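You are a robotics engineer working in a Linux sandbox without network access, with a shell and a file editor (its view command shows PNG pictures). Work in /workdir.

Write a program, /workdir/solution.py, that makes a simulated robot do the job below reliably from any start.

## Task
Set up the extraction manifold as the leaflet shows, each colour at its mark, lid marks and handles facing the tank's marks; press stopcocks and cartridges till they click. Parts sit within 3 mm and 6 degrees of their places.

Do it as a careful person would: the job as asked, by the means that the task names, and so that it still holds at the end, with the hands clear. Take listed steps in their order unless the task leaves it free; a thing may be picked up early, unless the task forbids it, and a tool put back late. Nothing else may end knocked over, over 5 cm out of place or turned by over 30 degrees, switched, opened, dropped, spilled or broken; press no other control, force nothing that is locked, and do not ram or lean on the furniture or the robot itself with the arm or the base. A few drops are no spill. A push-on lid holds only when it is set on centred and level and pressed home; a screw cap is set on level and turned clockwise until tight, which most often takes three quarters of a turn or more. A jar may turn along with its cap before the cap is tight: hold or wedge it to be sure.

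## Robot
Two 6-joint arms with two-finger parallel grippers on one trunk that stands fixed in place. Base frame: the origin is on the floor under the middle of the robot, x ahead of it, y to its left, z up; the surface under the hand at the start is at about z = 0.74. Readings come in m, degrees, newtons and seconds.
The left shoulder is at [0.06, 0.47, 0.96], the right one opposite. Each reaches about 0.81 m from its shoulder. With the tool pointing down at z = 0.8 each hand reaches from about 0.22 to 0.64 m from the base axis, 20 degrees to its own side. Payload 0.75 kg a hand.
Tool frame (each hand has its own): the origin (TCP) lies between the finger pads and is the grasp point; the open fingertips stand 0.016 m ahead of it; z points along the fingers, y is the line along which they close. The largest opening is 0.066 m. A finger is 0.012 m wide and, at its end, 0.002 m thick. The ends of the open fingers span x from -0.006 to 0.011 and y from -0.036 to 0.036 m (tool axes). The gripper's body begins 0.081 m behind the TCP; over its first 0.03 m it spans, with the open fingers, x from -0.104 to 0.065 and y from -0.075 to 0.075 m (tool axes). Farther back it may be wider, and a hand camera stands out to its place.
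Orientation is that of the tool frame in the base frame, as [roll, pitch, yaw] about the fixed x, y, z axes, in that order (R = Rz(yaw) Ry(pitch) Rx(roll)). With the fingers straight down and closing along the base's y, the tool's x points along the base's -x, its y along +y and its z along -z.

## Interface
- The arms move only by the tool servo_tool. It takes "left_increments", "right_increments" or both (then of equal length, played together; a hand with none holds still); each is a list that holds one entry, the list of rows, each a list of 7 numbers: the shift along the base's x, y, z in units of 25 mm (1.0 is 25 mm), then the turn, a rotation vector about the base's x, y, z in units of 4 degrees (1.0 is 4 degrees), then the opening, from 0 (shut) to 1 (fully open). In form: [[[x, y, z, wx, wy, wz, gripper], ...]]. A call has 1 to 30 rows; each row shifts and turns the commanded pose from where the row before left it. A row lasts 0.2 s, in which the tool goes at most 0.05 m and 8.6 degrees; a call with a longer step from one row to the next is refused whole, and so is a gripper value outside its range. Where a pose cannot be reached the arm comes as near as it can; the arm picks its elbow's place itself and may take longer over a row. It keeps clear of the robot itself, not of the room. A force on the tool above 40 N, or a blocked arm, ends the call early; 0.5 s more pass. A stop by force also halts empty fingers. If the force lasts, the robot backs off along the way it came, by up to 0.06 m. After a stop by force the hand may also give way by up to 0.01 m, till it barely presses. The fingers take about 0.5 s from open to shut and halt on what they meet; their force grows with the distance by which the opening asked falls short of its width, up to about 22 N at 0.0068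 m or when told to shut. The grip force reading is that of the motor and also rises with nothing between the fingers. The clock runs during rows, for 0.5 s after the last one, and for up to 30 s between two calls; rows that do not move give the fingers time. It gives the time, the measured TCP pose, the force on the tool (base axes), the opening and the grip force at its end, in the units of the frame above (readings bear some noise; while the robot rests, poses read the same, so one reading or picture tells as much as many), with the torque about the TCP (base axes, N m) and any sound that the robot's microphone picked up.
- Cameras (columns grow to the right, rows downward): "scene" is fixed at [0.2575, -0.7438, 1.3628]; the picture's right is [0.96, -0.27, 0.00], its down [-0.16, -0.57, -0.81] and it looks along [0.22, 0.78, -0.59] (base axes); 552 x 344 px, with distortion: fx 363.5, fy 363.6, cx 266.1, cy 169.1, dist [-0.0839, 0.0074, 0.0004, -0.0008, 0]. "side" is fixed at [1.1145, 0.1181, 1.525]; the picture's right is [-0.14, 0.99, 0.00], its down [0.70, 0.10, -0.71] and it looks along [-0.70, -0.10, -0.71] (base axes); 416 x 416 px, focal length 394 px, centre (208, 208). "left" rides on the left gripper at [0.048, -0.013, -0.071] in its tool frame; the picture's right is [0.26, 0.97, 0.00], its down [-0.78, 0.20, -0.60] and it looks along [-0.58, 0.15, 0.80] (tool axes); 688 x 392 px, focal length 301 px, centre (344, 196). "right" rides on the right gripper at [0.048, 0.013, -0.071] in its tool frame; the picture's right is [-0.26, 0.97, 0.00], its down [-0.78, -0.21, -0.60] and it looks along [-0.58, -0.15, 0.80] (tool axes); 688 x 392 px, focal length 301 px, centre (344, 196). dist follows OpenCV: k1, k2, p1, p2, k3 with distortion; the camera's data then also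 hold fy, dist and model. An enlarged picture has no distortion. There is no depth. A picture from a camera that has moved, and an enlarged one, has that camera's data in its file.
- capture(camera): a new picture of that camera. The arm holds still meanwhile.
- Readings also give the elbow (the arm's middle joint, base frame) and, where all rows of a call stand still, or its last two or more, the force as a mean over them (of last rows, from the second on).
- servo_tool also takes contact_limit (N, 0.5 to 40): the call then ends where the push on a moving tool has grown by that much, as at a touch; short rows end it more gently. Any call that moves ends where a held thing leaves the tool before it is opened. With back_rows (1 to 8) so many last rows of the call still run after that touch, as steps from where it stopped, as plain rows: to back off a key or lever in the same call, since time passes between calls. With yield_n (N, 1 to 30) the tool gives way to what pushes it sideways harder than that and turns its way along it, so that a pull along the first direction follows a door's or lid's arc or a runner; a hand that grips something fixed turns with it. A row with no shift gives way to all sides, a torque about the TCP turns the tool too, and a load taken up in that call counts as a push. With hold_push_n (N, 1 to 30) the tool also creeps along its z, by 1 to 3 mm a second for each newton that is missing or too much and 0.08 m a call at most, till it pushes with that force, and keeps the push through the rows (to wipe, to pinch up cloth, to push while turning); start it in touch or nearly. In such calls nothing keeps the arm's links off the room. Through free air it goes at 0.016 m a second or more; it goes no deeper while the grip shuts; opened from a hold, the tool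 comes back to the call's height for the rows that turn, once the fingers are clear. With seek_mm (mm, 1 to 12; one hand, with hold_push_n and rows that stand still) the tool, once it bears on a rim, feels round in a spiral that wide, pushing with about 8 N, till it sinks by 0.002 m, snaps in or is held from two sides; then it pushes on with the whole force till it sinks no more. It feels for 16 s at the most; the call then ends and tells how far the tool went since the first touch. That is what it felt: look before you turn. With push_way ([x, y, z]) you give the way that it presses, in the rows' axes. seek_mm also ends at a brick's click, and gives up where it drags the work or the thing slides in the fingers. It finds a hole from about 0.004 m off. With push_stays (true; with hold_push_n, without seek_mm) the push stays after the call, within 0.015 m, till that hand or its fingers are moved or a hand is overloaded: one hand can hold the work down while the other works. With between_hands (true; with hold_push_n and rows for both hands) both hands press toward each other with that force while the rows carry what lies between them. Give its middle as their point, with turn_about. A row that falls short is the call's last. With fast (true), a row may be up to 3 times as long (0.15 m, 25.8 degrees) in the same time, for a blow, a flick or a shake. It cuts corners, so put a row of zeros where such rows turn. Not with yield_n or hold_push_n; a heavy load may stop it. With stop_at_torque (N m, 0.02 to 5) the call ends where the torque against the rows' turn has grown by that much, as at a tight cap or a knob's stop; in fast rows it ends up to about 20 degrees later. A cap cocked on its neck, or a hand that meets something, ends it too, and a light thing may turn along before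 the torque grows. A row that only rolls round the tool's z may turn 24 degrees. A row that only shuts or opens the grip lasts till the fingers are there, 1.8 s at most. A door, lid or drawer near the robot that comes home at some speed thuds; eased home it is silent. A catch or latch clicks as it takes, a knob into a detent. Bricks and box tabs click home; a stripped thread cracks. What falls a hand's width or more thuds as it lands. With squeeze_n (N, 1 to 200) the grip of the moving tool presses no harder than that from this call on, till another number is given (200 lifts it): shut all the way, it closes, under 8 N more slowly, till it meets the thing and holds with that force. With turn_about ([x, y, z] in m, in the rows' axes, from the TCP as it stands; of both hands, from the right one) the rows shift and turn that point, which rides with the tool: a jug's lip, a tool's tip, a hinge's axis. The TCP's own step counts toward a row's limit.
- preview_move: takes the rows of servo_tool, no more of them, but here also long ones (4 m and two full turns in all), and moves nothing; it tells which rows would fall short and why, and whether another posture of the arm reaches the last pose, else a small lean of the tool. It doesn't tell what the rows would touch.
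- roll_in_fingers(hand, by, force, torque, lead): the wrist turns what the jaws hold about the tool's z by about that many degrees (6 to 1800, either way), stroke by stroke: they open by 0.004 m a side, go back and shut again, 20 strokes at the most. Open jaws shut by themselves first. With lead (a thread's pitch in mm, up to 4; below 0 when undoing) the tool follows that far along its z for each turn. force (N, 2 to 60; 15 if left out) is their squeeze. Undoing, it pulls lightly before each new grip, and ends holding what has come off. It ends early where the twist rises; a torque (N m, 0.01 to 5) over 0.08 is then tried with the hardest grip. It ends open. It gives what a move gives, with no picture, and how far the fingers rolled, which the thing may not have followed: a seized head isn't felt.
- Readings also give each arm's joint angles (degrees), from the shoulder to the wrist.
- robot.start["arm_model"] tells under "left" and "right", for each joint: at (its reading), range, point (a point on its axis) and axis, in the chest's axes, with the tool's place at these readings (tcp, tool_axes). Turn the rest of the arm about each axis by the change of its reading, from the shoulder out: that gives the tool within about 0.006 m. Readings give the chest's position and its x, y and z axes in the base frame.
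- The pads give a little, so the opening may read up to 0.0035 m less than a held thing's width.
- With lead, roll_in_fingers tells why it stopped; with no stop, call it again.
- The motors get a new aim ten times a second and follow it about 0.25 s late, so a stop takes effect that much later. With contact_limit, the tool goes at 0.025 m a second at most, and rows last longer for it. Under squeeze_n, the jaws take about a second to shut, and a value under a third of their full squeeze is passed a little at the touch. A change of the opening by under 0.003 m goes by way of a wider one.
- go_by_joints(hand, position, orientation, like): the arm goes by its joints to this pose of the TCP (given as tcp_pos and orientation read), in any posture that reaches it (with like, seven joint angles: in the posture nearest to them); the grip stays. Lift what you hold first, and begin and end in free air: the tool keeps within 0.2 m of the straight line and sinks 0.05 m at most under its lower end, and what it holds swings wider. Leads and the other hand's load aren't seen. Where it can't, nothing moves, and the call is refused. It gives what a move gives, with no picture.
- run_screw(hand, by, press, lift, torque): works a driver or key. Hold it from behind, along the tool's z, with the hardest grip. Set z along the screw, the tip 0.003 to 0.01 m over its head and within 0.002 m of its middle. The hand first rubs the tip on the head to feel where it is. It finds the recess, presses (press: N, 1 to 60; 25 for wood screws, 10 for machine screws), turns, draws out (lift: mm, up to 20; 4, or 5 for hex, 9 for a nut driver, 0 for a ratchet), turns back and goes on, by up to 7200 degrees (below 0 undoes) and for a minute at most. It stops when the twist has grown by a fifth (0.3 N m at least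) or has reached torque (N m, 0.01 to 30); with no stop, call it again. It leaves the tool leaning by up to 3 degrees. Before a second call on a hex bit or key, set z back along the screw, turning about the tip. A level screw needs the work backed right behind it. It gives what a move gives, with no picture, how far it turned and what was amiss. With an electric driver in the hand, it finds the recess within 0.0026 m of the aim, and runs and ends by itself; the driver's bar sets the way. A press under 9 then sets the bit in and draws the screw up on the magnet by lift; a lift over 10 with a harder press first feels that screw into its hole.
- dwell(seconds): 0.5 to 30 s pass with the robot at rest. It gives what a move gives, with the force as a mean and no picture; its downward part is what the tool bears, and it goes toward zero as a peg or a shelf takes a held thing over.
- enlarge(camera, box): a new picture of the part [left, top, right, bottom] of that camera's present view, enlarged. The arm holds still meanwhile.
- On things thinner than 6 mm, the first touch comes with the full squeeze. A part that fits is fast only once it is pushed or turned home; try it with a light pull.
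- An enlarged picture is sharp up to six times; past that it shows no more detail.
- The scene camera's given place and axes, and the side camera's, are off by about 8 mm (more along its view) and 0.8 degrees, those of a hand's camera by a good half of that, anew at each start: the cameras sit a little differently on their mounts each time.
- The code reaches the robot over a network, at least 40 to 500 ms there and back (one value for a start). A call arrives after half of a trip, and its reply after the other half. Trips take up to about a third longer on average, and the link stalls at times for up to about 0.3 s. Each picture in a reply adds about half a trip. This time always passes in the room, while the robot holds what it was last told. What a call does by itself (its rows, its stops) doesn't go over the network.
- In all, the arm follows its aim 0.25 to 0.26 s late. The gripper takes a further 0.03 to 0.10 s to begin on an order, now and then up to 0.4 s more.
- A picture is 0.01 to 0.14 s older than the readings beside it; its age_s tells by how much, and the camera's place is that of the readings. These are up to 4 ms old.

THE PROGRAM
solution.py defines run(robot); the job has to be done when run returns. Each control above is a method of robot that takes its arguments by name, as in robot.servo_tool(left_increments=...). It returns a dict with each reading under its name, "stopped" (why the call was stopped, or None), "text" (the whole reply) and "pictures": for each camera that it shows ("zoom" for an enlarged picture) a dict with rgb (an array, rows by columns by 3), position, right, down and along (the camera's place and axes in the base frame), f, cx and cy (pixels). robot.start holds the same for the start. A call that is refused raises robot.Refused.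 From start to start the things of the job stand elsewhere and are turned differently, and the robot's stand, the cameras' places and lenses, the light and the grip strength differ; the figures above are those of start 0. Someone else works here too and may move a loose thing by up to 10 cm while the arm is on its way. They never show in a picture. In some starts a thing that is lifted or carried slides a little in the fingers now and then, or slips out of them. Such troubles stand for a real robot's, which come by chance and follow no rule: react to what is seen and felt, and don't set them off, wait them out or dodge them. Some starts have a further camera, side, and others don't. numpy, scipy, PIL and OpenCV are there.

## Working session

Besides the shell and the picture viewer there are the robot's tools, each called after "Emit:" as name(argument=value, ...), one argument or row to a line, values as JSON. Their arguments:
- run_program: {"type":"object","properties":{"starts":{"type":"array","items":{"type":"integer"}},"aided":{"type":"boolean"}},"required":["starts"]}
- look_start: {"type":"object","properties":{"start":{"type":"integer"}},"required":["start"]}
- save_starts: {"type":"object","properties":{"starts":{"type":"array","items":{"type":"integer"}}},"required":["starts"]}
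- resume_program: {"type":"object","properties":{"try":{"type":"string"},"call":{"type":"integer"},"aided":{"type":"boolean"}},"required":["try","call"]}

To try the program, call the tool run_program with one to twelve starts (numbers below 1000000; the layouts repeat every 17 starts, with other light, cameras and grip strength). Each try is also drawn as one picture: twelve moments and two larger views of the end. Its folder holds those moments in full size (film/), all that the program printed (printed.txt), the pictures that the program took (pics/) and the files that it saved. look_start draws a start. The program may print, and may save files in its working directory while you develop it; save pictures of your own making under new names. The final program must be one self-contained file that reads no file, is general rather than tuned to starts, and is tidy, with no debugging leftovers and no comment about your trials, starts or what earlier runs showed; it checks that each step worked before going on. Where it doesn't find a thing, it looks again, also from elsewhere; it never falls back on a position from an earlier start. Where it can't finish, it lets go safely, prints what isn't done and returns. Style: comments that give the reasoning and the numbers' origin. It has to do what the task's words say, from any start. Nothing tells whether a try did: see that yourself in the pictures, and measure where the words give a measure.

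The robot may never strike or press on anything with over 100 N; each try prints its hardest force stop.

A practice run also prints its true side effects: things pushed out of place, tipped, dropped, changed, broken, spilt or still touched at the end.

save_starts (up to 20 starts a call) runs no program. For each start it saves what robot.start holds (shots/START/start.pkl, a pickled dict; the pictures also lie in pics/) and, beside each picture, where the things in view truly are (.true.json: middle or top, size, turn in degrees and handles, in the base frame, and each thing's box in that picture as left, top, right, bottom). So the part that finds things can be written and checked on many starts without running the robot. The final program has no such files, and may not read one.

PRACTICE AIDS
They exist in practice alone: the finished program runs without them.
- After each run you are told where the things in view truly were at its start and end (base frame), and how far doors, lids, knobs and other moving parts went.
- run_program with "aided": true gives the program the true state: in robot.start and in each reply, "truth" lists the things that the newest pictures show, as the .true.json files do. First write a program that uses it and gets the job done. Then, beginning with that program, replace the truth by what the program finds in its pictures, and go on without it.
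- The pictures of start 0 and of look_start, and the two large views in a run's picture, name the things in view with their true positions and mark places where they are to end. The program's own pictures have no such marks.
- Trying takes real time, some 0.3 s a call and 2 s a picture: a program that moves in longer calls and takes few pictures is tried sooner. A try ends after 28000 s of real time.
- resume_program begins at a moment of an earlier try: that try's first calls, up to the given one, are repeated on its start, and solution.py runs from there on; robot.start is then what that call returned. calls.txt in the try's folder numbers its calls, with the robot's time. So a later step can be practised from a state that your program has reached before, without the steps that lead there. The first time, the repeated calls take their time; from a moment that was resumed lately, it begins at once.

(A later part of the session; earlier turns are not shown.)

```bash
cd /workdir; wc -l src/*.py dev/*.py; cat src/a_geometry.py src/b_shapes.py src/c_models.py
```

```text
    95 src/a_geometry.py
   142 src/b_shapes.py
   131 src/c_models.py
   231 src/d_vision.py
   137 src/e_kinematics.py
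   184 src/f_arm.py
   182 src/g_cell.py
   239 src/h_find.py
   288 src/i_plan.py
   111 src/j_parts.py
   158 src/k_steps.py
    11 dev/a1.py
    30 dev/aid1.py
     6 dev/aid2.py
    66 dev/base0.py
   101 dev/dbg.py
    12 dev/e1.py
    25 dev/e2.py
    35 dev/e3.py
    38 dev/e4.py
     8 dev/ed.py
    10 dev/f1.py
    15 dev/g1.py
    19 dev/g2.py
    26 dev/g3.py
    27 dev/g4.py
    13 dev/g5.py
    42 dev/g6.py
    40 dev/g7.py
    27 dev/g8.py
    16 dev/h1.py
    21 dev/h2.py
    13 dev/m1.py
     6 dev/m2.py
    19 dev/m3.py
    15 dev/m4.py
    36 dev/models0.py
    19 dev/p1.py
    12 dev/p2.py
    17 dev/p3.py
     7 dev/p4.py
     1 dev/parts.py
     7 dev/t.py
    10 dev/util0.py
    45 dev/v0.py
    59 dev/v1.py
    23 dev/x1.py
  2775 total
import contextlib
import functools
import itertools

import cv2
import numpy as np
from scipy.linalg import block_diag
from scipy.spatial.transform import Rotation

DEG = np.pi / 180
MM = 1e-3
UP = np.array([0.0, 0.0, 1.0])


# ------------------------------------------------------------------------------------------
# Rigid poses: 4 x 4 matrices in metres. Most helpers also take stacks of them.
# ------------------------------------------------------------------------------------------

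def unit(v):
    v = np.asarray(v, float)
    return v / (np.linalg.norm(v, axis=-1, keepdims=True) + 1e-12)


def turn(axis, angle):
    """Pose that turns by angle about the x (0), y (1) or z (2) axis."""
    angle = np.asarray(angle, float)
    pose = np.tile(np.eye(4), angle.shape + (1, 1))
    i, j = (axis + 1) % 3, (axis + 2) % 3
    pose[..., i, i] = pose[..., j, j] = np.cos(angle)
    pose[..., j, i] = np.sin(angle)
    pose[..., i, j] = -np.sin(angle)
    return pose


def shift(x=0.0, y=0.0, z=0.0):
    place = np.stack(np.broadcast_arrays(x, y, z), -1).astype(float)
    pose = np.tile(np.eye(4), place.shape[:-1] + (1, 1))
    pose[..., :3, 3] = place
    return pose


def inverse(pose):
    out = np.array(pose, float)
    out[..., :3, :3] = np.swapaxes(pose[..., :3, :3], -1, -2)
    out[..., :3, 3] = -(out[..., :3, :3] @ pose[..., :3, 3:])[..., 0]
    return out


def carry(pose, points):
    """Points given in the pose's frame, expressed in the outer frame."""
    points = np.asarray(points)
    if points.ndim == 1:
        return pose[..., :3, :3] @ points + pose[..., :3, 3]
    return points @ np.swapaxes(pose[..., :3, :3], -1, -2) + pose[..., None, :3, 3]


def nudged(pose, step):
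    """The pose shifted by step[:3] and turned about its own origin by step[3:] (outer axes)."""
    out = pose.copy()
    out[:3, :3] = cv2.Rodrigues(np.array(step[3:], float))[0] @ pose[:3, :3]
    out[:3, 3] += step[:3]
    return out


def step_between(start, end):
    """The step with which nudged() takes start to end."""
    return np.r_[end[:3, 3] - start[:3, 3],
                 Rotation.from_matrix(end[:3, :3] @ start[:3, :3].T).as_rotvec()]


def apart(a, b):
    """Distance and angle between two poses."""
    step = step_between(a, b)
    return np.linalg.norm(step[:3]), np.linalg.norm(step[3:])


def angle_between(a, b):
    return np.arccos(np.clip(np.sum(unit(a) * unit(b), -1), -1, 1))


def heading(v):
    return np.arctan2(v[..., 1], v[..., 0])


def wrapped(angle):
    return (angle + np.pi) % (2 * np.pi) - np.pi


def cross(a, b):
    """np.cross for rows of three, without its overhead."""
    return np.stack([a[..., 1] * b[..., 2] - a[..., 2] * b[..., 1],
                     a[..., 2] * b[..., 0] - a[..., 0] * b[..., 2],
                     a[..., 0] * b[..., 1] - a[..., 1] * b[..., 0]], -1)


# ------------------------------------------------------------------------------------------
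# Shapes: every thing is a few convex solids, which serve both for seeing and for keeping clear.
# ------------------------------------------------------------------------------------------

# Paints, by rank: where two meet in a picture, the edge is sought by the one named first.
RED, YELLOW, GREEN, BLUE, DARK, WHITE, SLATE, GREY, PLAIN = range(9)
COLOURS = {RED: "red", YELLOW: "yellow", GREEN: "green", BLUE: "blue"}


class Block:
    """A convex solid with eight corners (mm), numbered like a cube's: 4 x + 2 y + z."""
    FACES = ((0, 1, 3, 2), (4, 6, 7, 5), (0, 4, 5, 1), (2, 3, 7, 6), (0, 2, 6, 4), (1, 5, 7, 3))

    def __init__(self, paint, corners):
        self.paint = paint
        self.corners = corners = np.asarray(corners, float) * MM
        planes = []
        for a, b, c, d in self.FACES:
            normal = unit(cross(corners[c] - corners[a], corners[d] - corners[b]) / MM ** 2)
            normal *= np.sign(normal @ (corners[a] - corners.mean(0)))
            planes.append(np.r_[normal, (corners @ normal).max()])
        self.planes = np.array(planes)
        points, ways = [], []
        for a, bit in itertools.product(range(8), (1, 2, 4)):
            along = corners[a | bit] - corners[a]
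            length = np.linalg.norm(along)
            under_print = not a & 1 and np.linalg.norm(corners[a | 1] - corners[a]) < 0.5 * MM
            if length > 2 * MM and not under_print:
                count = int(np.sqrt(length / MM) * 1.2)
                points += [corners[a] + along * (k + 0.7) / (count + 0.4) for k in range(count)]
                ways += [along / length] * count
        self.edges = np.array(points), np.array(ways)

    def skin(self, spacing):
        """Points all over the surface, at most spacing apart."""
        c = self.corners.reshape(2, 2, 2, 3)
        lengths = [np.linalg.norm(np.diff(c, axis=k), axis=-1).max() for k in range(3)]
        grid = np.stack(np.meshgrid(*[np.linspace(0, 1, int(n / spacing) + 2) for n in lengths]), -1)
        grid = grid.reshape(-1, 3)
        grid = grid[((grid == 0) | (grid == 1)).any(1)]
        share = np.stack([1 - grid, grid], -1)
        return np.einsum("ni,nj,nk,ijkd->nd", share[:, 0], share[:, 1], share[:, 2], c)


def box(paint, xs, ys, zs):
    return Block(paint, list(itertools.product(xs, ys, zs)))


def span(size, middle=0.0):
    return middle - size / 2, middle + size / 2


class Round:
    """A cylinder or cut cone (mm) along the z of its frame; rims tells which rims show an edge."""

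    def __init__(self, paint, zs, radius, top_radius=None, at=(0, 0), frame=np.eye(4), rims=(0, 1)):
        self.paint = paint
        self.frame = frame @ shift(at[0] * MM, at[1] * MM)
        self.zs = np.array(zs, float) * MM
        self.radii = np.array([radius, radius if top_radius is None else top_radius], float) * MM
        self.slope = np.diff(self.radii)[0] / np.diff(self.zs)[0]
        around = turn(2, np.arange(16) * np.pi / 8)
        outward, tangent = around[:, :3, 0], around[:, :3, 1]
        sides = np.c_[outward - self.slope * UP, np.full(16, self.radii[0] - self.slope * self.zs[0])]
        planes = np.r_[sides / np.hypot(1, self.slope), [[0, 0, -1, -self.zs[0]], [0, 0, 1, self.zs[1]]]]
        normals = planes[:, :3] @ self.frame[:3, :3].T
        self.planes = np.c_[normals, planes[:, 3] + normals @ self.frame[:3, 3]]
        rings = [carry(self.frame, outward * r + UP * z) for r, z in zip(self.radii, self.zs)]
        self.corners = np.concatenate(rings)
        self.edges = (np.array([rings[k] for k in rims]).reshape(-1, 3),
                      np.tile(tangent @ self.frame[:3, :3].T, (len(rims), 1)))
        count = int(np.sqrt(np.diff(self.zs)[0] / MM) * 1.8) if np.diff(self.zs)[0] > 2 * MM else 0
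        self.shares = (np.arange(count) + 0.7) / (count + 0.4)

    def flanks(self, eye):
        """Points and directions along the two lines at which the eye's rays graze the side."""
        local = (eye - self.frame[:3, 3]) @ self.frame[:3, :3]
        grazing = (self.radii[0] + self.slope * (local[2] - self.zs[0])) / (np.hypot(*local[:2]) + 1e-9)
        if abs(grazing) > 0.95 or not len(self.shares):
            return np.zeros((0, 3)), np.zeros((0, 3))
        angles = np.arctan2(local[1], local[0]) + np.arccos(grazing) * np.array([-1, 1])
        outward = np.cos(angles)[:, None] * self.frame[:3, 0] + np.sin(angles)[:, None] * self.frame[:3, 1]
        low, high = [self.frame[:3, 3] + outward * r + self.frame[:3, 2] * z
                     for r, z in zip(self.radii, self.zs)]
        points = low[:, None] + (high - low)[:, None] * self.shares[:, None]
        return points.reshape(-1, 3), np.repeat(unit(high - low), len(self.shares), 0)

    def skin(self, spacing):
        low, high = self.corners.reshape(2, 16, 3)[:, ::1 if self.radii.max() > 1.3 * spacing else 2]
        shares = np.linspace(0, 1, int(np.diff(self.zs)[0] / spacing) + 2)
        return (low + (high - low) * shares[:, None, None]).reshape(-1, 3)


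class Shape:
    """Several solids in one frame. Unseen ones, like glass, only count for keeping clear."""

    def __init__(self, solids, unseen=()):
        self.solids = list(solids)
        self.bodies = [s for s in self.solids + list(unseen) if np.ptp(s.corners, axis=0).min() > 0.5 * MM]
        self.planes = np.concatenate([s.planes for s in self.solids]).astype(np.float32)
        self.first_plane = np.cumsum([0] + [len(s.planes) for s in self.solids])
        self.paints = np.array([s.paint for s in self.solids])
        self.corners = np.concatenate([s.corners for s in self.solids + list(unseen)])
        self.middle = (self.corners.min(0) + self.corners.max(0)) / 2
        self.half = np.ptp(self.corners, axis=0) / 2
        self.radius = np.linalg.norm(self.corners - self.middle, axis=1).max()
        self.edges = [np.concatenate(part) for part in zip(*[s.edges for s in self.solids])]

    def skin(self):
        return np.concatenate([body.skin(np.clip(self.radius / 10, 4 * MM, 12 * MM)) for body in self.bodies])

    def cast(self, eye, points, shrink=0.0):
        """Where the ray from the eye to each point first meets the shape (1: at the point), and the paint."""
        normals = self.planes[:, :3]
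        room = (self.planes[:, 3] - shrink - normals @ eye).astype(np.float32)[:, None]
        rate = normals @ (points - eye).astype(np.float32).T + np.float32(1e-12)
        reach = room / rate
        ins, outs = np.where(rate < 0, reach, np.float32(0)), np.where(rate > 0, reach, np.float32(1e9))
        hits = np.empty((len(self.solids), len(points)), np.float32)
        for k, (a, b) in enumerate(zip(self.first_plane, self.first_plane[1:])):
            enter = ins[a:b].max(0)
            hits[k] = np.where(enter < outs[a:b].min(0), enter, np.inf)
        nearest = hits.min(0)
        return nearest, np.where(np.isfinite(nearest), self.paints[hits.argmin(0)], PLAIN)

    def lines(self, eye):
        """Points and directions on all lines that may show as an edge from the eye."""
        parts = [self.edges] + [s.flanks(eye) for s in self.solids if isinstance(s, Round)]
        return [np.concatenate(part) for part in zip(*parts)]

    def distances(self, points, far):
        """How far outside the shape each point lies (on the low side near corners), up to far."""
        out = np.full(len(points), far, np.float32)
        near = np.flatnonzero((np.abs(points - self.middle) < self.half + far).all(1))
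        if len(near):
            close = points[near].T
            for body in self.bodies:
                out[near] = np.minimum(out[near], (body.planes[:, :3] @ close - body.planes[:, 3:]).max(0))
        return out


# ------------------------------------------------------------------------------------------
# The things. Sizes are in mm, measured on the parts by fitting outlines to close-up pictures.
# Each frame has z up from the foot, x along the row of four, and the marks on the -y side.
# ------------------------------------------------------------------------------------------

BENCH = 0.74
SEATS = {RED: -60, YELLOW: -20, GREEN: 20, BLUE: 60}  # marks 1 to 4 along the tank, rack and lid
BOARD_TOP = 8
TANK_FLOOR, TANK_RIM = 16, 110
POST_X, POST_TOP, RACK_FLOOR, RACK_DECK = 94, 90, 4, 50
LID_UNDERSIDE, LID_TOP, PORT_TOP = 22.8, 32.8, 40.8
TUBE_TOP, STOPCOCK_TOP, CARTRIDGE_TOP = 82, 29, 73
TIP, PLUG = 7, 6  # the length of the tips of stopcocks and cartridges, and how deep they plug in


def tank_shape():
    marks = [box(colour, span(22, x), span(12.7, -42.7), (8.1, 8.2)) for colour, x in SEATS.items()]
    glass = [box(PLAIN, span(236), span(5, side * 27.5), (8, TANK_RIM)) for side in (-1, 1)]
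    glass += [box(PLAIN, span(5, side * 115.5), span(60), (8, TANK_RIM)) for side in (-1, 1)]
    gauge = [Round(PLAIN, span(21), 21, frame=shift(140 * MM, 0, 72 * MM) @ turn(0, 90 * DEG)),
             box(PLAIN, (118, 149), (-9, 27), (26, 52))]
    base = [box(DARK, span(256), span(110), (0, 8)), box(WHITE, span(170), span(17, -42.7), (8, 8.1))]
    return Shape(base + marks + gauge, glass)


def rack_shape():
    plates = [box(WHITE, span(222), span(46), zs) for zs in ((0, RACK_FLOOR), (15, 18), (47, RACK_DECK))]
    posts = [Round(WHITE, (RACK_DECK, POST_TOP), 6, at=(side * POST_X, 0)) for side in (-1, 1)]
    holes = [Round(PLAIN, (RACK_DECK, RACK_DECK + 0.1), 8.5, at=(x, 0), rims=(1,)) for x in SEATS.values()]
    return Shape(plates + posts + holes)


def lid_shape():
    marks = [box(colour, span(21, x), span(10, -21), (LID_TOP, LID_TOP + 0.1)) for colour, x in SEATS.items()]
    ports = [Round(DARK, (LID_TOP, PORT_TOP), 5.75, at=(x, 0)) for x in SEATS.values()]
    legs = [Round(DARK, (4, LID_UNDERSIDE), 3.75, at=at, rims=()) for at in itertools.product(span(217), span(40))]
    underneath = box(PLAIN, span(222), span(46), (0, LID_UNDERSIDE))
    return Shape([box(WHITE, span(236), span(60), (LID_UNDERSIDE, LID_TOP))] + marks + ports + legs, [underneath])


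def tube_shape(colour):
    bore = Round(PLAIN, (76, 76.05), 8.1, rims=())  # seen from inside, the band is too dull to count
    return Shape([Round(colour, (60, 76), 8.1), bore], [Round(PLAIN, (0, TUBE_TOP), 8)])


def tip_solids():
    return [Round(WHITE, (0, 0.6), 1.5, 2.1, rims=(0,)), Round(WHITE, (0.6, TIP), 2.1, rims=())]


def stopcock_shape(colour):
    hub = Round(colour, (4.5, 10), 4, frame=shift(z=14 * MM) @ turn(0, 90 * DEG), rims=())
    handle = box(colour, span(15.6), (-13.8, -10), span(5.2, 14))
    return Shape(tip_solids() + [Round(WHITE, (TIP, 21), 6.5), Round(WHITE, (21, STOPCOCK_TOP), 6), hub, handle])


def cartridge_shape(colour):
    return Shape(tip_solids() + [
        Round(WHITE, (TIP, 11), 4, 8, rims=(0,)), Round(WHITE, (11, 49), 8, rims=(0,)), Round(colour, (49, 65), 8.1),
        Round(WHITE, (65, 71), 8, rims=()), Round(WHITE, (71, CARTRIDGE_TOP), 10)])


CUPS = (-78, -26, 26, 78)


def tube_board_shape():
    plate = [box(GREY, span(260), span(250), (7.7, BOARD_TOP)), box(WHITE, span(90), span(13, -117), (8, 8.1))]
    return Shape(plate + [Round(SLATE, (8, 29), 12, at=(x, -75)) for x in CUPS],
                 [box(PLAIN, span(260), span(250), (0, 8))] + [Round(PLAIN, (29, 32), 12, at=(x, -75)) for x in CUPS])


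def cartridge_board_shape():
    plate = [box(GREY, span(220), span(170), (7.7, BOARD_TOP)), box(WHITE, span(90), span(14, -77), (8, 8.1))]
    stands = [(x, y, radius, top) for x in CUPS for y, radius, top in ((50, 12, 35), (-35, 6, 18))]
    rims = [Round(PLAIN, (top, top + 3), radius, at=(x, y)) for x, y, radius, top in stands]
    return Shape(plate + [Round(SLATE, (8, top), radius, at=(x, y)) for x, y, radius, top in stands],
                 [box(PLAIN, span(220), span(170), (0, 8))] + rims)


def leaflet_shape():
    """A sheet that leans back on its easel, taken as one wedge."""
    return Shape([Block(WHITE, [(x, y, z) for x in span(420) for y, z in ((-96, 0), (90, 265), (96, 0), (96, 265))])])


LEAFLET_FOOT = box(WHITE, span(420), (-96, -56), (0, 1))  # the sheet's lowest strip, as if it lay flat

# The beam that carries the arms, their feet on it, and the mast behind them.
TRUNK = Shape([box(DARK, (-200, 175), span(1200), (0, 835)), box(DARK, (-200, -40), span(100), (835, 1600))]
              + [Round(DARK, (835, 1000), 95, at=(60, y)) for y in span(940)])
FOREARM_SHAPE = Shape([Round(DARK, (-30, 330), 40)])

# A hand's frame has the tool's axes and its origin midway between the very ends of the fingers.
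FINGERTIPS = shift(3 * MM, 0, 16 * MM)
# Cuts through a finger: z, its extent in x, and how far its inner and outer face lie beyond the gap.
FINGER_CUTS = [(0, (-5, 5), (0, 1.6)), (-22, (-12.1, 9.6), (1.9, 11)), (-45, (-19.5, 14.4), (3.8, 19.5)),
               (-64, (-26, 20), (4, 23)), (-97, (-30, 24), (2, 24))]


def finger_solids(gap, pieces):
    return [Block(DARK, [(cut[1][i], side * (gap / MM / 2 + cut[2][j]), cut[0])
                         for i in (0, 1) for j in (0, 1) for cut in (back, front)])
            for front, back in zip(FINGER_CUTS, FINGER_CUTS[1:pieces + 1]) for side in (-1, 1)]


class Hand:
    """A gripper at one opening: as a body, as what hides things from its own camera, and as points."""

    def __init__(self, gap):
        fingers = finger_solids(gap, 4)
        knuckles = shift(13 * MM, 0, -66 * MM) @ turn(0, 90 * DEG)
        bulges = [Round(DARK, span(25, side * (gap / MM / 2 + 13.2)), 11.5, frame=knuckles) for side in (-1, 1)]
        rail, motor = box(DARK, (-28, 20), span(150), (-127, -97)), box(DARK, span(64), span(56), (-215, -127))
        housing = box(DARK, (-108, -28), span(50), (-162, -112))
        camera = box(DARK, (20, 63), span(48), (-107, -81))
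        self.body = Shape(fingers + bulges + [rail, motor, housing, camera])
        self.screen = Shape(fingers + bulges + [rail])
        # Points stand sparser away from the tips, and each then stands for a ball of half that spacing.
        spacings = [2.5, 2.5, 5, 5] + [8] * 6 + [14] * 4
        skins = [solid.skin(spacing * MM) for solid, spacing in zip(self.body.solids, spacings)]
        self.points = np.concatenate(skins)
        self.radii = np.interp(-self.points[:, 2], [0.015, 0.045, 0.1], [0, 1 * MM, 7 * MM])

    @staticmethod
    @functools.lru_cache(None)
    def _of(millimetres):
        return Hand(millimetres * MM)

    @staticmethod
    def at(gap):
        return Hand._of(max(0, round(gap / MM)))
```

```bash
cd /workdir; cat src/d_vision.py
```

```text
# ------------------------------------------------------------------------------------------
# Seeing: a shape's outline is laid on the edges of one or more pictures.
# ------------------------------------------------------------------------------------------

# For each paint, the mix of red, green and blue that is higher inside it than beside it. The
# colours' mixes sum to zero, so that shade and gloss make no edges in them.
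EDGE_MIX = np.array([[1, -.75, -.25], [.6, .4, -1], [-.6, 1, -.4], [-.5, -.5, 1], [-.3, -.4, -.3],
                     [.6, 0, .4], [-.4, -.3, -.3], [1.2, -2.2, 1.2], [0, 0, 0]], np.float32)
# The step in that mix, as a share of the local brightness, that counts as a full edge.
FULL_EDGE = np.array([.25, .25, .14, .22, .22, .16, .16, .16, 1], np.float32)
# Hue (degrees), hue tolerance and least saturation of the four colours. The mat is green too,
# with a saturation of 0.2 to 0.3; brass and wood have hues under 40.
COLOUR_RANGE = {RED: (0, 18, .28), YELLOW: (49, 13, .33), GREEN: (133, 24, .38), BLUE: (222, 17, .33)}


class View:
    """A picture with its camera: pose has x to the right, y down and z along the view."""

    def __init__(self, picture, pose, gains=1.0, screens=()):
        self.pose = pose
        self.focal = float(picture["f"])
        self.centre = np.array([picture["cx"], picture["cy"]], float) - 0.5
        self.rgb, self.gains = picture["rgb"], np.float32(gains)
        self.size = np.array(self.rgb.shape[1::-1])
        self.screens = list(screens)  # (shape, pose) of what may hide the things looked for
        self._blurred, self._colours = {}, None

    def image(self):
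        return self.rgb.astype(np.float32) * self.gains

    def project(self, points):
        local = (points - self.pose[:3, 3]) @ self.pose[:3, :3]
        depth = np.maximum(local[..., 2], 1e-3)
        return self.centre + self.focal * local[..., :2] / depth[..., None], depth

    def rays(self, pixels):
        flat = (np.asarray(pixels, float) - self.centre) / self.focal
        return flat @ self.pose[:3, :2].T + self.pose[:3, 2]

    def at_height(self, pixels, height):
        rays = self.rays(pixels)
        return self.pose[:3, 3] + rays * ((height - self.pose[2, 3]) / np.minimum(rays[..., 2:], -1e-3))

    def within(self, pixels, margin=3):
        return ((pixels > margin) & (pixels < self.size - 1 - margin)).all(-1)

    def cast(self, points):
        """Where the ray to each point first meets one of the screens (1: at the point), and the paint there."""
        nearest, paints = np.full(len(points), np.inf), np.full(len(points), PLAIN)
        if not self.screens:
            return nearest, paints
        eye = self.pose[:3, 3]
        middles = np.array([carry(pose, shape.middle) for shape, pose in self.screens]) - eye
        radii = np.array([shape.radius for shape, _ in self.screens])
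        crossing = np.sum(middles ** 2, 1) - (unit(points - eye) @ middles.T) ** 2 < radii ** 2
        for k in np.flatnonzero(crossing.any(0)):
            shape, pose = self.screens[k]
            rays, back = np.flatnonzero(crossing[:, k]), inverse(pose)
            hits, found = shape.cast(carry(back, eye), carry(back, points[rays]))
            nearer = hits < nearest[rays]
            nearest[rays[nearer]], paints[rays[nearer]] = hits[nearer], found[nearer]
        return nearest, paints

    def blurred(self, sigma):
        if sigma not in self._blurred:
            self._blurred[sigma] = cv2.GaussianBlur(self.image, (0, 0), sigma)
        return self._blurred[sigma]

    def colours(self):
        """How surely each pixel is red, yellow, green or blue, from 0 to 1."""
        if self._colours is None:
            hue, saturation, value = cv2.split(cv2.cvtColor(self.blurred(0.8), cv2.COLOR_RGB2HSV))
            saturation = saturation * value / (value + 6)
            self._colours = np.dstack([
                np.clip((width - np.abs((hue - middle + 180) % 360 - 180)) / 6 + 0.5, 0, 1)
                * np.clip((saturation - least) / 0.1 + 0.5, 0, 1) * (value > 30)
                for middle, width, least in COLOUR_RANGE.values()]).astype(np.float32)
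        return self._colours

    def patches(self, mask, least=4):
        """Middle and area of the connected patches of a mask."""
        _, _, stats, middles = cv2.connectedComponentsWithStats(mask.astype(np.uint8))
        keep = 1 + np.flatnonzero(stats[1:, cv2.CC_STAT_AREA] >= least)
        return middles[keep], stats[keep, cv2.CC_STAT_AREA]


def pick_pixels(image, pixels):
    pixels = pixels.astype(np.float32)
    return cv2.remap(image, pixels[..., 0], pixels[..., 1], cv2.INTER_LINEAR, borderMode=cv2.BORDER_REPLICATE)


class Outline:
    """The edge points that a view should show of a shape, each with its normal and inner paint."""

    def __init__(self, view, shape, pose):
        back = inverse(pose)
        eye = carry(back, view.pose[:3, 3])
        local, ways = shape.lines(eye)
        index = np.flatnonzero(view.within(view.project(carry(pose, local))[0]))
        index = index[shape.cast(eye, local[index], shrink=0.25 * MM)[0] > 1]
        hits, backdrop = view.cast(carry(pose, local[index]))
        index, backdrop = index[hits > 0.995], backdrop[hits > 0.995]
        points = carry(pose, local[index])
        pixels, depth = view.project(points)
        along = view.project(points + ways[index] @ pose[:3, :3].T * 1e-4)[0] - pixels
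        end_on = np.linalg.norm(along, axis=1) < 0.2 * 1e-4 * view.focal / depth
        normals = unit(along)[:, ::-1] * [1, -1]
        aside = normals @ (back[:3, :3] @ view.pose[:3, :2]).T
        aside *= np.maximum(0.5 * MM, 1.3 * depth / view.focal)[:, None]
        _, paints = shape.cast(eye, np.r_[local[index] - aside, local[index] + aside])
        before, after = paints.reshape(2, -1)
        blends_in = (np.minimum(before, after) == backdrop) & (np.maximum(before, after) == PLAIN)
        keep = (before != after) & ~end_on & ~blends_in
        self.points, self.pixels, self.depth = points[keep], pixels[keep], depth[keep]
        self.normals = (normals * np.where(before < after, 1, -1)[:, None])[keep]  # from inside to outside
        self.paints = np.minimum(before, after)[keep]
        self.view = view

    def contrast(self, pixels, gap, sigma):
        """The step in each point's mix across the pixels (points by tries), and that as a share of a full edge."""
        across = self.normals[:, None] * gap
        image = self.view.blurred(sigma)
        inner, outer = pick_pixels(image, pixels - across), pick_pixels(image, pixels + across)
        step = ((inner - outer) @ EDGE_MIX[self.paints][:, :, None])[..., 0]
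        share = step / ((inner + outer) @ np.full(3, 1 / 6, np.float32) + 12) / FULL_EDGE[self.paints][:, None]
        tinted = np.flatnonzero(self.paints <= BLUE)
        if len(tinted):
            inward = (self.normals * (1 + 1 * MM * self.view.focal / self.depth)[:, None])[tinted, None]
            # Gloss washes the colour out at a round part's very edge, so it is also sought 1 mm inside.
            sure = np.maximum(*[pick_pixels(self.view.colours(), (pixels - across)[tinted] - inside)
                                for inside in (self.normals[tinted, None], inward)])
            share[tinted] *= np.minimum(2 * sure[np.arange(len(tinted)), :, self.paints[tinted]], 1)
        white = self.paints == WHITE
        if white.any():
            red, green, blue = cv2.split(pick_pixels(image, (pixels - across - self.normals[:, None])[white]))
            low, high = np.minimum(np.minimum(red, green), blue), np.maximum(np.maximum(red, green), blue)
            share[white] = np.minimum(share[white], 1.5) * np.clip((low / (high + 6) - 0.72) / 0.08, 0, 1)
        return step, share * self.view.within(pixels, 1)

    def best_shift(self, reach, stride):
        """The shift in the picture, up to reach pixels, at which the most points lie on edges, and their count."""
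        line = np.arange(-int(reach / stride), int(reach / stride) + 1) * stride
        shifts = np.stack(np.meshgrid(line, line), -1).reshape(-1, 2)
        shifts = shifts[np.linalg.norm(shifts, axis=1) <= reach + 1e-6].astype(np.float32)
        pixels = self.pixels.astype(np.float32)[:, None] + shifts
        _, share = self.contrast(pixels, max(1.0, 0.9 * stride), round(max(0.8, 0.35 * stride), 1))
        votes = np.clip(share, -0.3, 1).sum(0)
        return shifts[votes.argmax()], votes.max()

    def nearest_edges(self, reach):
        """For each point, how far out along its normal the picture's edge lies (pixels), and how strong it is."""
        stride = max(1.0, reach / 8)
        offsets = np.arange(-round(reach / stride) - 1, round(reach / stride) + 2) * stride
        pixels = self.pixels[:, None] + self.normals[:, None] * offsets[:, None]
        step, share = self.contrast(pixels, 1.2 * stride, 0.8 if stride < 2 else 1.5)
        peak = (step[:, 1:-1] >= step[:, :-2]) & (step[:, 1:-1] >= step[:, 2:])
        merit = peak * np.sqrt(np.clip(share[:, 1:-1], 0, 2)) / (1 + 0.6 * (offsets[1:-1] / reach) ** 2)
        rows, best = np.arange(len(step)), merit.argmax(1) + 1
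        a, b, c = step[rows, best - 1], step[rows, best], step[rows, best + 1]
        between = np.clip(0.5 * (c - a) / np.maximum(2 * b - a - c, 1e-3), -0.5, 0.5)
        strength = np.clip((share[rows, best] - 0.2) / 0.5, 0, 1) * peak[rows, best - 1]
        return offsets[best] + between * stride, strength

    def rates(self, origin):
        """Pixels that each point moves along its normal for a step of the shape about the origin."""
        slant = np.sum(self.normals * (self.pixels - self.view.centre), 1) / self.view.focal
        rate = np.c_[self.normals, -slant] @ self.view.pose[:3, :3].T * (self.view.focal / self.depth)[:, None]
        return np.c_[rate, cross(self.points - origin, rate)]


class Fit:
    """A pose found in pictures. Of count outline points the share support lies on edges."""

    def __init__(self, pose, support=0.0, count=0, information=np.zeros((6, 6))):
        self.pose, self.support, self.count, self.information = pose, support, count, information

    @property
    def merit(self):
        """Support, marked down where so few points show that they might lie on edges by chance."""
        return self.support * self.count / (self.count + 8)

    @property
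    def evidence(self):
        """How many more points lie on edges than the four in ten that clutter may give."""
        return (self.support - 0.4) * self.count


def belief(across, height, lean, spin):
    """Inverse covariance of a pose known to so many mm across and in height, and degrees of lean and spin."""
    return np.diag(np.array([across * MM, across * MM, height * MM, lean * DEG, lean * DEG, spin * DEG]) ** -2.0)


def refine(view, shape, pose, prior, reach=3 * MM, expected=None):
    """Fit the shape's pose to the view's edges, from a guess that is off by up to reach across the view."""
    expected = pose if expected is None else expected
    for share in (1, 0.7, 0.45, 0.25, 0.12, 0.05, 0):
        outline = Outline(view, shape, pose)
        if len(outline.points) < 6:
            return Fit(pose)
        per_metre = view.focal / np.median(outline.depth)
        # Rounded corners and facets put real edges some 0.1 mm off the plain solids' edges.
        noise = np.hypot(0.4, 0.1 * MM * per_metre)
        window = max(4 * noise, 2.0, share * reach * per_metre)
        offsets, strength = outline.nearest_edges(window)
        rates, scale, step = outline.rates(pose[:3, 3]), window / 4, np.zeros(6)
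        pull = prior @ step_between(pose, expected)
        for slack in (2.5, 1.5, 1.2):  # edges far from the others' verdict lose their say
            weight = strength / scale ** 2 / (1 + ((offsets - rates @ step) / (slack * scale)) ** 2) ** 2
            information = rates.T @ (rates * weight[:, None])
            step = np.linalg.solve(information + prior, rates.T @ (weight * offsets) + pull)
        pose = nudged(pose, step)
    return Fit(pose, np.mean(strength * (np.abs(offsets) < 2.6 * noise)), len(offsets), information)


def slide(view, shape, pose, reach, stride, level=True):
    """Move the pose, level or else across the view, to where its outline matches best; also gives the match."""
    outline = Outline(view, shape, pose)
    if len(outline.points) < 6:
        return pose, 0.0
    middle = outline.points.mean(0)
    pixel, depth = view.project(middle)
    per_metre = view.focal / depth
    offset, votes = outline.best_shift(reach * per_metre, max(1.2, stride * per_metre))
    if level and view.rays(pixel + offset)[2] < -0.3:
        moved = view.at_height(pixel + offset, middle[2])
    else:
        moved = view.pose[:3, 3] + view.rays(pixel + offset) * depth
    return shift(*(moved - middle)) @ pose, votes / (len(outline.points) + 8)
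```

```bash
cd /workdir; cat src/e_kinematics.py src/f_arm.py
```

```text
# ------------------------------------------------------------------------------------------
# An arm's geometry. The lengths and ranges are those of robot.start["arm_model"]; the joints
# are counted as on the right arm: waist, shoulder, elbow, forearm roll, wrist bend, wrist roll.
# ------------------------------------------------------------------------------------------

UPPER_ARM, FOREARM, WRIST_TO_TCP = 0.30594, 0.3, 0.19974
CRANK = np.arctan2(0.06, 0.3)  # the elbow stands 60 mm ahead of the upright upper arm
# The wrist is kept bent one way: servo_tool does not take it through the straight posture.
JOINT_RANGE = np.array([[-175, -104, 2, -178, 3, -178], [175, 70, 178, 178, 126, 178]]) * DEG
# How far each joint (rows) gives under the weight that hangs out along the upper arm, the
# forearm, the tool's z and its x (columns) when that is level; fitted to readings at rest.
SAG = np.array([[0, 0, 0, 0], [1.09, .45, .21, -.08], [0, .57, -.04, -.08], [0, 0, .89, -.06],
                [0, 0, .16, .14], [0, 0, 0, .28]]) * DEG


def links(joints):
    """Poses, from the shoulder, of the waist, elbow, rolled forearm (at the wrist) and TCP."""
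    q = np.moveaxis(joints, -1, 0)
    waist = turn(2, q[0])
    elbow = waist @ turn(1, q[1] + CRANK) @ shift(z=UPPER_ARM) @ turn(1, q[2] - CRANK)
    wrist = elbow @ shift(z=FOREARM) @ turn(2, q[3])
    return waist, elbow, wrist, wrist @ turn(1, q[4]) @ turn(2, q[5]) @ shift(z=WRIST_TO_TCP)


def joint_axes(joints):
    """Direction of each joint's axis and a point on it, from the shoulder."""
    waist, elbow, wrist, tool = [link[..., :3, :] for link in links(joints)]
    return (np.stack([waist[..., 2], waist[..., 1], waist[..., 1], wrist[..., 2], wrist[..., 1], tool[..., 2]], -2),
            np.stack([waist[..., 3]] * 2 + [elbow[..., 3]] + [wrist[..., 3]] * 3, -2))


def sag(joints):
    """How far beyond its aim each joint comes to rest under the arm's weight."""
    _, elbow, _, tool = [link[..., :3, :] for link in links(joints)]
    levers = np.stack([unit(elbow[..., 3]), elbow[..., 2], tool[..., 2], tool[..., 0]], -2)
    return np.sum(joint_axes(joints)[0] * cross(SAG @ levers, -UP), -1)


def posture(tool):
    """Joint angles for TCP poses (from the shoulder); NaN out of reach."""
    wrist = tool[..., :3, 3] - WRIST_TO_TCP * tool[..., :3, 2]
    far = np.linalg.norm(wrist, axis=-1)
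    with np.errstate(invalid="ignore"):
        slope = np.arccos(wrist[..., 2] / far)
        upper = slope - np.arccos((UPPER_ARM ** 2 + far ** 2 - FOREARM ** 2) / (2 * UPPER_ARM * far))
        fore = slope + np.arccos((FOREARM ** 2 + far ** 2 - UPPER_ARM ** 2) / (2 * FOREARM * far))
    rest = inverse(turn(2, heading(wrist)) @ turn(1, fore)) @ tool
    return np.stack([heading(wrist), upper - CRANK, fore - upper + CRANK, heading(rest[..., 2]),
                     np.arccos(np.clip(rest[..., 2, 2], -1, 1)), np.arctan2(rest[..., 2, 1], -rest[..., 2, 0])], -1)


def twists(axes, points, origin):
    """How a pose at the origin steps (rows) for a turn about each axis (columns)."""
    return np.c_[cross(axes, origin - points), axes].T


class Linkage:
    """Where an arm's fingertips and camera truly are for given readings of its joints.

    errors holds the offsets of the six joints, the step of the shoulder's mounting and that of
    the hand on the wrist. They are found at each start from pictures of the things on the bench.
    """
    # Their spread: readings are 2 to 6 degrees off in all, mostly in the wrist; a hand camera 0.5.
    SPREAD = np.r_[np.array([1, 0.6, 0.6, 2.5, 2, 2.5]) * DEG, np.repeat([2 * MM, 0.4 * DEG, 1.5 * MM, 0.5 * DEG], 3)]

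    def __init__(self, shoulder, lens):
        self.shoulder = shoulder
        self.lens = lens  # the camera in the hand's frame
        self.set_errors(np.zeros(18))

    def set_errors(self, errors):
        self.errors = errors
        self.base = nudged(self.shoulder, errors[6:12])
        self.tips = nudged(FINGERTIPS, errors[12:])

    def hand(self, joints):
        return self.base @ links(joints + self.errors[:6])[3] @ self.tips

    def camera(self, joints):
        return self.hand(joints) @ self.lens

    def posture(self, hand):
        return posture(inverse(self.base) @ hand @ inverse(self.tips)) - self.errors[:6]

    def rates(self, joints, origin):
        """How a pose at the origin, which rides with the hand, steps with each of the errors."""
        axes, points = joint_axes(joints + self.errors[:6])
        columns = [twists(axes @ self.base[:3, :3].T, carry(self.base, points), origin)]
        for frame in (self.base, self.hand(joints)):
            columns += [np.r_[frame[:3, :3], np.zeros((3, 3))], twists(frame[:3, :3].T, frame[:3, 3], origin)]
        return np.hstack(columns)


class Sighting:
    """A fit of a thing at rest, kept as its pose in the camera that saw it."""
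    # Edge points are not independent, and the joints have some play: no fit is better than this.
    FLOOR = np.diag(np.r_[[0.4 * MM] * 3, [0.15 * DEG] * 3] ** 2)

    def __init__(self, linkage, joints, camera, thing, fit):
        self.linkage, self.joints, self.thing = linkage, joints, thing
        self.seen = inverse(camera) @ fit.pose
        self.information = np.linalg.inv(6 * np.linalg.inv(fit.information + belief(50, 50, 20, 20)) + self.FLOOR)

    def pose(self):
        return self.linkage.camera(self.joints) @ self.seen


def calibrate(linkages, sightings):
    """Find the arms' errors and the things' poses with which all sightings agree best."""
    things = list(dict.fromkeys(s.thing for s in sightings))
    size = 18 * len(linkages) + 6 * len(things)
    own = {linkage: np.arange(18) + 18 * k for k, linkage in enumerate(linkages)}
    own.update({thing: np.arange(6) + size - 6 * (k + 1) for k, thing in enumerate(things)})
    for slack in (1e4, 1e3, 200, 50, 20, 12, 12, 12):  # wrong fits and moved things lose their say by degrees
        information, pull = np.zeros((size, size)), np.zeros(size)
        for linkage in linkages:
            information[own[linkage], own[linkage]] += linkage.SPREAD ** -2
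            pull[own[linkage]] -= linkage.errors / linkage.SPREAD ** 2
        for thing in things:
            expected, prior = thing.resting()
            information[np.ix_(own[thing], own[thing])] += prior
            pull[own[thing]] += prior @ step_between(thing.pose, expected)
        for s in sightings:
            pose = s.pose()
            miss = step_between(pose, s.thing.pose)
            rates = np.c_[s.linkage.rates(s.joints, pose[:3, 3]), -np.eye(6)]
            weighted = rates.T @ s.information / (1 + miss @ s.information @ miss / slack)
            both = np.r_[own[s.linkage], own[s.thing]]
            information[np.ix_(both, both)] += weighted @ rates
            pull[both] += weighted @ miss
        step = np.linalg.solve(information, pull)
        for linkage in linkages:
            linkage.set_errors(linkage.errors + step[own[linkage]])
        for thing in things:
            thing.pose = nudged(thing.pose, step[own[thing]])


# ------------------------------------------------------------------------------------------
# Driving an arm.
# ------------------------------------------------------------------------------------------

class Trouble(Exception):
    """A step did not go as meant; the caller looks again and tries anew."""


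WIDE_OPEN = 66 * MM
# How far each joint comes to rest short of its aim, from friction: half the lost motion on reversing.
FRICTION_LAG = np.array([0.3, 0.72, 0.45, 0.18, 0.18, 0.25]) * DEG
# Joint steps below these move the fingertips by under 0.4 mm and are not worth breaking the friction.
LEAST_STEP = np.array([0.04, 0.04, 0.06, 0.12, 0.1, 0.15]) * DEG
STIFFNESS = np.array([100, 190, 520, 24, 96, 17])  # N m per radian, measured by pressing on the bench
FASTEST_JOINT = 9 * DEG  # per row, so that the soft joints keep near the planned path


def camera_in(picture):
    pose = shift(*picture["position"])
    pose[:3, :3] = Rotation.from_matrix(np.c_[picture["right"], picture["down"], picture["along"]]).as_matrix()
    return pose


class Arm:
    """One arm with its gripper and camera. Poses given to it and by it are true ones, of the hand's frame."""

    def __init__(self, robot, side):
        self.robot, self.side = robot, side
        self.mirror = 1 if side == "right" else -1
        self.wide = robot.start["pictures"].get(side) or robot.capture(camera=side)["pictures"][side]
        self.mount = inverse(self.tcp_in(robot.start)) @ camera_in(self.wide)
        self.linkage = Linkage(shift(0.06, -0.47 * self.mirror, 0.96), inverse(FINGERTIPS) @ self.mount)
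        self.gains = np.ones(3)  # that take the colour cast out of its pictures
        self.load = self.in_hand = None
        self.clicks = 0  # heard during its calls: parts that snapped in, less those that popped out
        self.read(robot.start)
        self.opening = self.gap
        # servo_tool only takes steps. This is where they are thought to have left the motors' aim;
        # every move corrects it.
        self.aim = self.aim_for(self.joints)

    def tcp_in(self, reply):
        pose = shift(*reply[self.side + "_tcp_pos"])
        pose[:3, :3] = Rotation.from_euler("xyz", reply[self.side + "_orientation"], degrees=True).as_matrix()
        return pose

    def tcp(self, joints):
        return self.linkage.shoulder @ links(joints)[3]

    def aim_for(self, joints):
        return self.tcp(joints - sag(joints))

    def tcp_rates(self, joints):
        return twists(*joint_axes(joints), links(joints)[3][:3, 3])

    def joints_near(self, joints, tcp):
        """The joints that give a TCP pose close to theirs; damped, as a straight wrist leaves two rolls open."""
        weights = np.repeat([1, 0.1], 3)
        for _ in range(2):
            rates = self.tcp_rates(joints) * weights[:, None]
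            miss = step_between(self.tcp(joints), tcp) * weights
            joints = joints + np.linalg.solve(rates.T @ rates + 2e-4 * np.eye(6), rates.T @ miss)
        return joints

    def read(self, reply):
        joints = np.array(reply[self.side + "_joint angles"])[[0, 1, 3, 4, 5, 6]] * DEG
        joints[[0, 3, 5]] *= self.mirror
        self.take_joints(self.joints_near(joints, self.tcp_in(reply)))  # the pose is read more finely
        self.gap = reply[self.side + "_gripper_width"]

    def listen(self, reply):
        for line in reply["text"].splitlines():
            if line.startswith("heard"):
                self.clicks += line.count("snap") - line.count("pop")
        return reply

    def take_joints(self, joints):
        self.joints = joints
        if self.load:
            self.load.pose = self.hand @ self.in_hand

    @property
    def hand(self):
        return self.linkage.hand(self.joints)

    @contextlib.contextmanager
    def supposing(self, joints):
        """Think for a while of the arm, with its load, as standing at these joint angles."""
        real = self.joints
        self.take_joints(joints)
        try:
            yield
        finally:
            self.take_joints(real)

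    def joints_for(self, hand):
        joints = self.linkage.posture(hand)
        if not ((joints > JOINT_RANGE[0]) & (joints < JOINT_RANGE[1])).all():
            raise Trouble(f"the {self.side} arm does not reach")
        return joints

    def send(self, aims, **options):
        """Take the motors' aim through these TCP poses, a row each where the rows' limits allow."""
        rows = []
        for aim in aims:
            step = step_between(self.aim, aim) / np.repeat([25 * MM, 4 * DEG], 3)
            count = int(max(np.linalg.norm(step[:3]), np.linalg.norm(step[3:])) / 1.95) + 1
            rows += [(step / count).tolist() + [float(np.clip(self.opening / WIDE_OPEN, 0, 1))]] * count
            self.aim = aim
        for batch in np.array_split(rows, (len(rows) + 29) // 30):
            reply = self.robot.servo_tool(**{self.side + "_increments": [batch.tolist()]}, **options)
            self.read(self.listen(reply))
            if reply["stopped"]:
                self.aim = self.aim_for(self.joints)
                raise Trouble(f"the {self.side} arm was stopped: {reply['stopped']}")

    def follow(self, path, free=True):
        """Go through the joint angles, a row each. Moving joints are aimed ahead by their friction lag.

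        A last row takes that lead off again, or the joints would creep on. In free air, what they
        then miss tells how far off the aim was thought to be.
        """
        path = np.vstack([self.joints, path])
        moving = np.ptp(path, axis=0) > LEAST_STEP
        leads = FRICTION_LAG * np.sign(np.diff(path, axis=0)) * moving
        self.send(self.aim_for(np.vstack([path[1:] + leads, [path[-1] + leads[-1]] * 2, path[-1]])))
        if free:
            miss = self.joints_near(path[-1], self.tcp(self.joints)) - path[-1]
            stirred = moving | (np.abs(self.joints - path[0]) > 2 * LEAST_STEP)
            # Each landing also scatters by about 0.8 mm, so a short move is only half believed.
            share = 0.85 if max(np.ptp(path, axis=0).max() / 20, np.abs(miss[:3]).max()) > 0.4 * DEG else 0.45
            self.aim = nudged(self.aim, share * self.tcp_rates(path[-1]) @ (miss * stirred))

    def joint_line(self, start, end, pace=1.0):
        """Rows straight through joint space: at full pace 30 mm or 6 degrees of the tool each, eased at the ends."""
        poses = self.tcp(np.linspace(start, end, 7))
        distance, angle = np.sum([apart(a, b) for a, b in zip(poses, poses[1:])], 0)
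        count = int(max(distance / 0.03, angle / (6 * DEG), np.abs(end - start).max() / FASTEST_JOINT) / pace) + 2
        speeds = np.r_[0.5, np.ones(count - 2), 0.5]
        return start + (end - start) * (np.cumsum(speeds) / speeds.sum())[:, None]

    def straight_path(self, hand, stride):
        start = self.hand
        step = step_between(start, hand)
        count = int(max(np.linalg.norm(step[:3]) / stride, np.linalg.norm(step[3:]) / (3 * DEG))) + 1
        path = [self.joints]
        for k in range(1, count + 1):
            joints = self.joints_for(nudged(start, step * k / count))
            path += list(np.linspace(path[-1], joints, int(np.abs(joints - path[-1]).max() / FASTEST_JOINT) + 2)[1:])
        return np.array(path[1:])

    def glide(self, hand, stride=12 * MM, free=True):
        self.follow(self.straight_path(hand, stride), free)

    def settle(self, hand, tolerance=1 * MM, points=np.zeros((1, 3)), loose=None, tries=5):
        """Land again and again till the points (in the hand's frame) are in place; along loose they matter less."""
        for _ in range(tries):
            miss = carry(self.hand, points) - carry(hand, points)
            if loose is not None:
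                miss -= 0.6 * np.outer(miss @ loose, loose)
            if np.linalg.norm(miss, axis=1).max() < tolerance:
                return
            self.glide(hand)

    def bear_down(self, force, point):
        """Press down at a point and stay so. Each joint is aimed ahead by as much as it gives under that force."""
        ahead = self.linkage.rates(self.joints, point)[2, :6] * -force / STIFFNESS
        self.follow([self.joints + ahead], free=False)

    def grip(self, opening):
        self.opening = opening
        self.send([self.aim] * 3)

    def picture(self, box=None):
        """A picture from the hand's camera, whole or of a box in it; it also tells where the arm has crept."""
        if box is None:
            reply = self.robot.capture(camera=self.side)
        else:
            reply = self.robot.enlarge(camera=self.side, box=[float(v) for v in box])
        picture = self.listen(reply)["pictures"][self.side if box is None else "zoom"]
        self.take_joints(self.joints_near(self.joints, camera_in(picture) @ inverse(self.mount)))
        return picture
```

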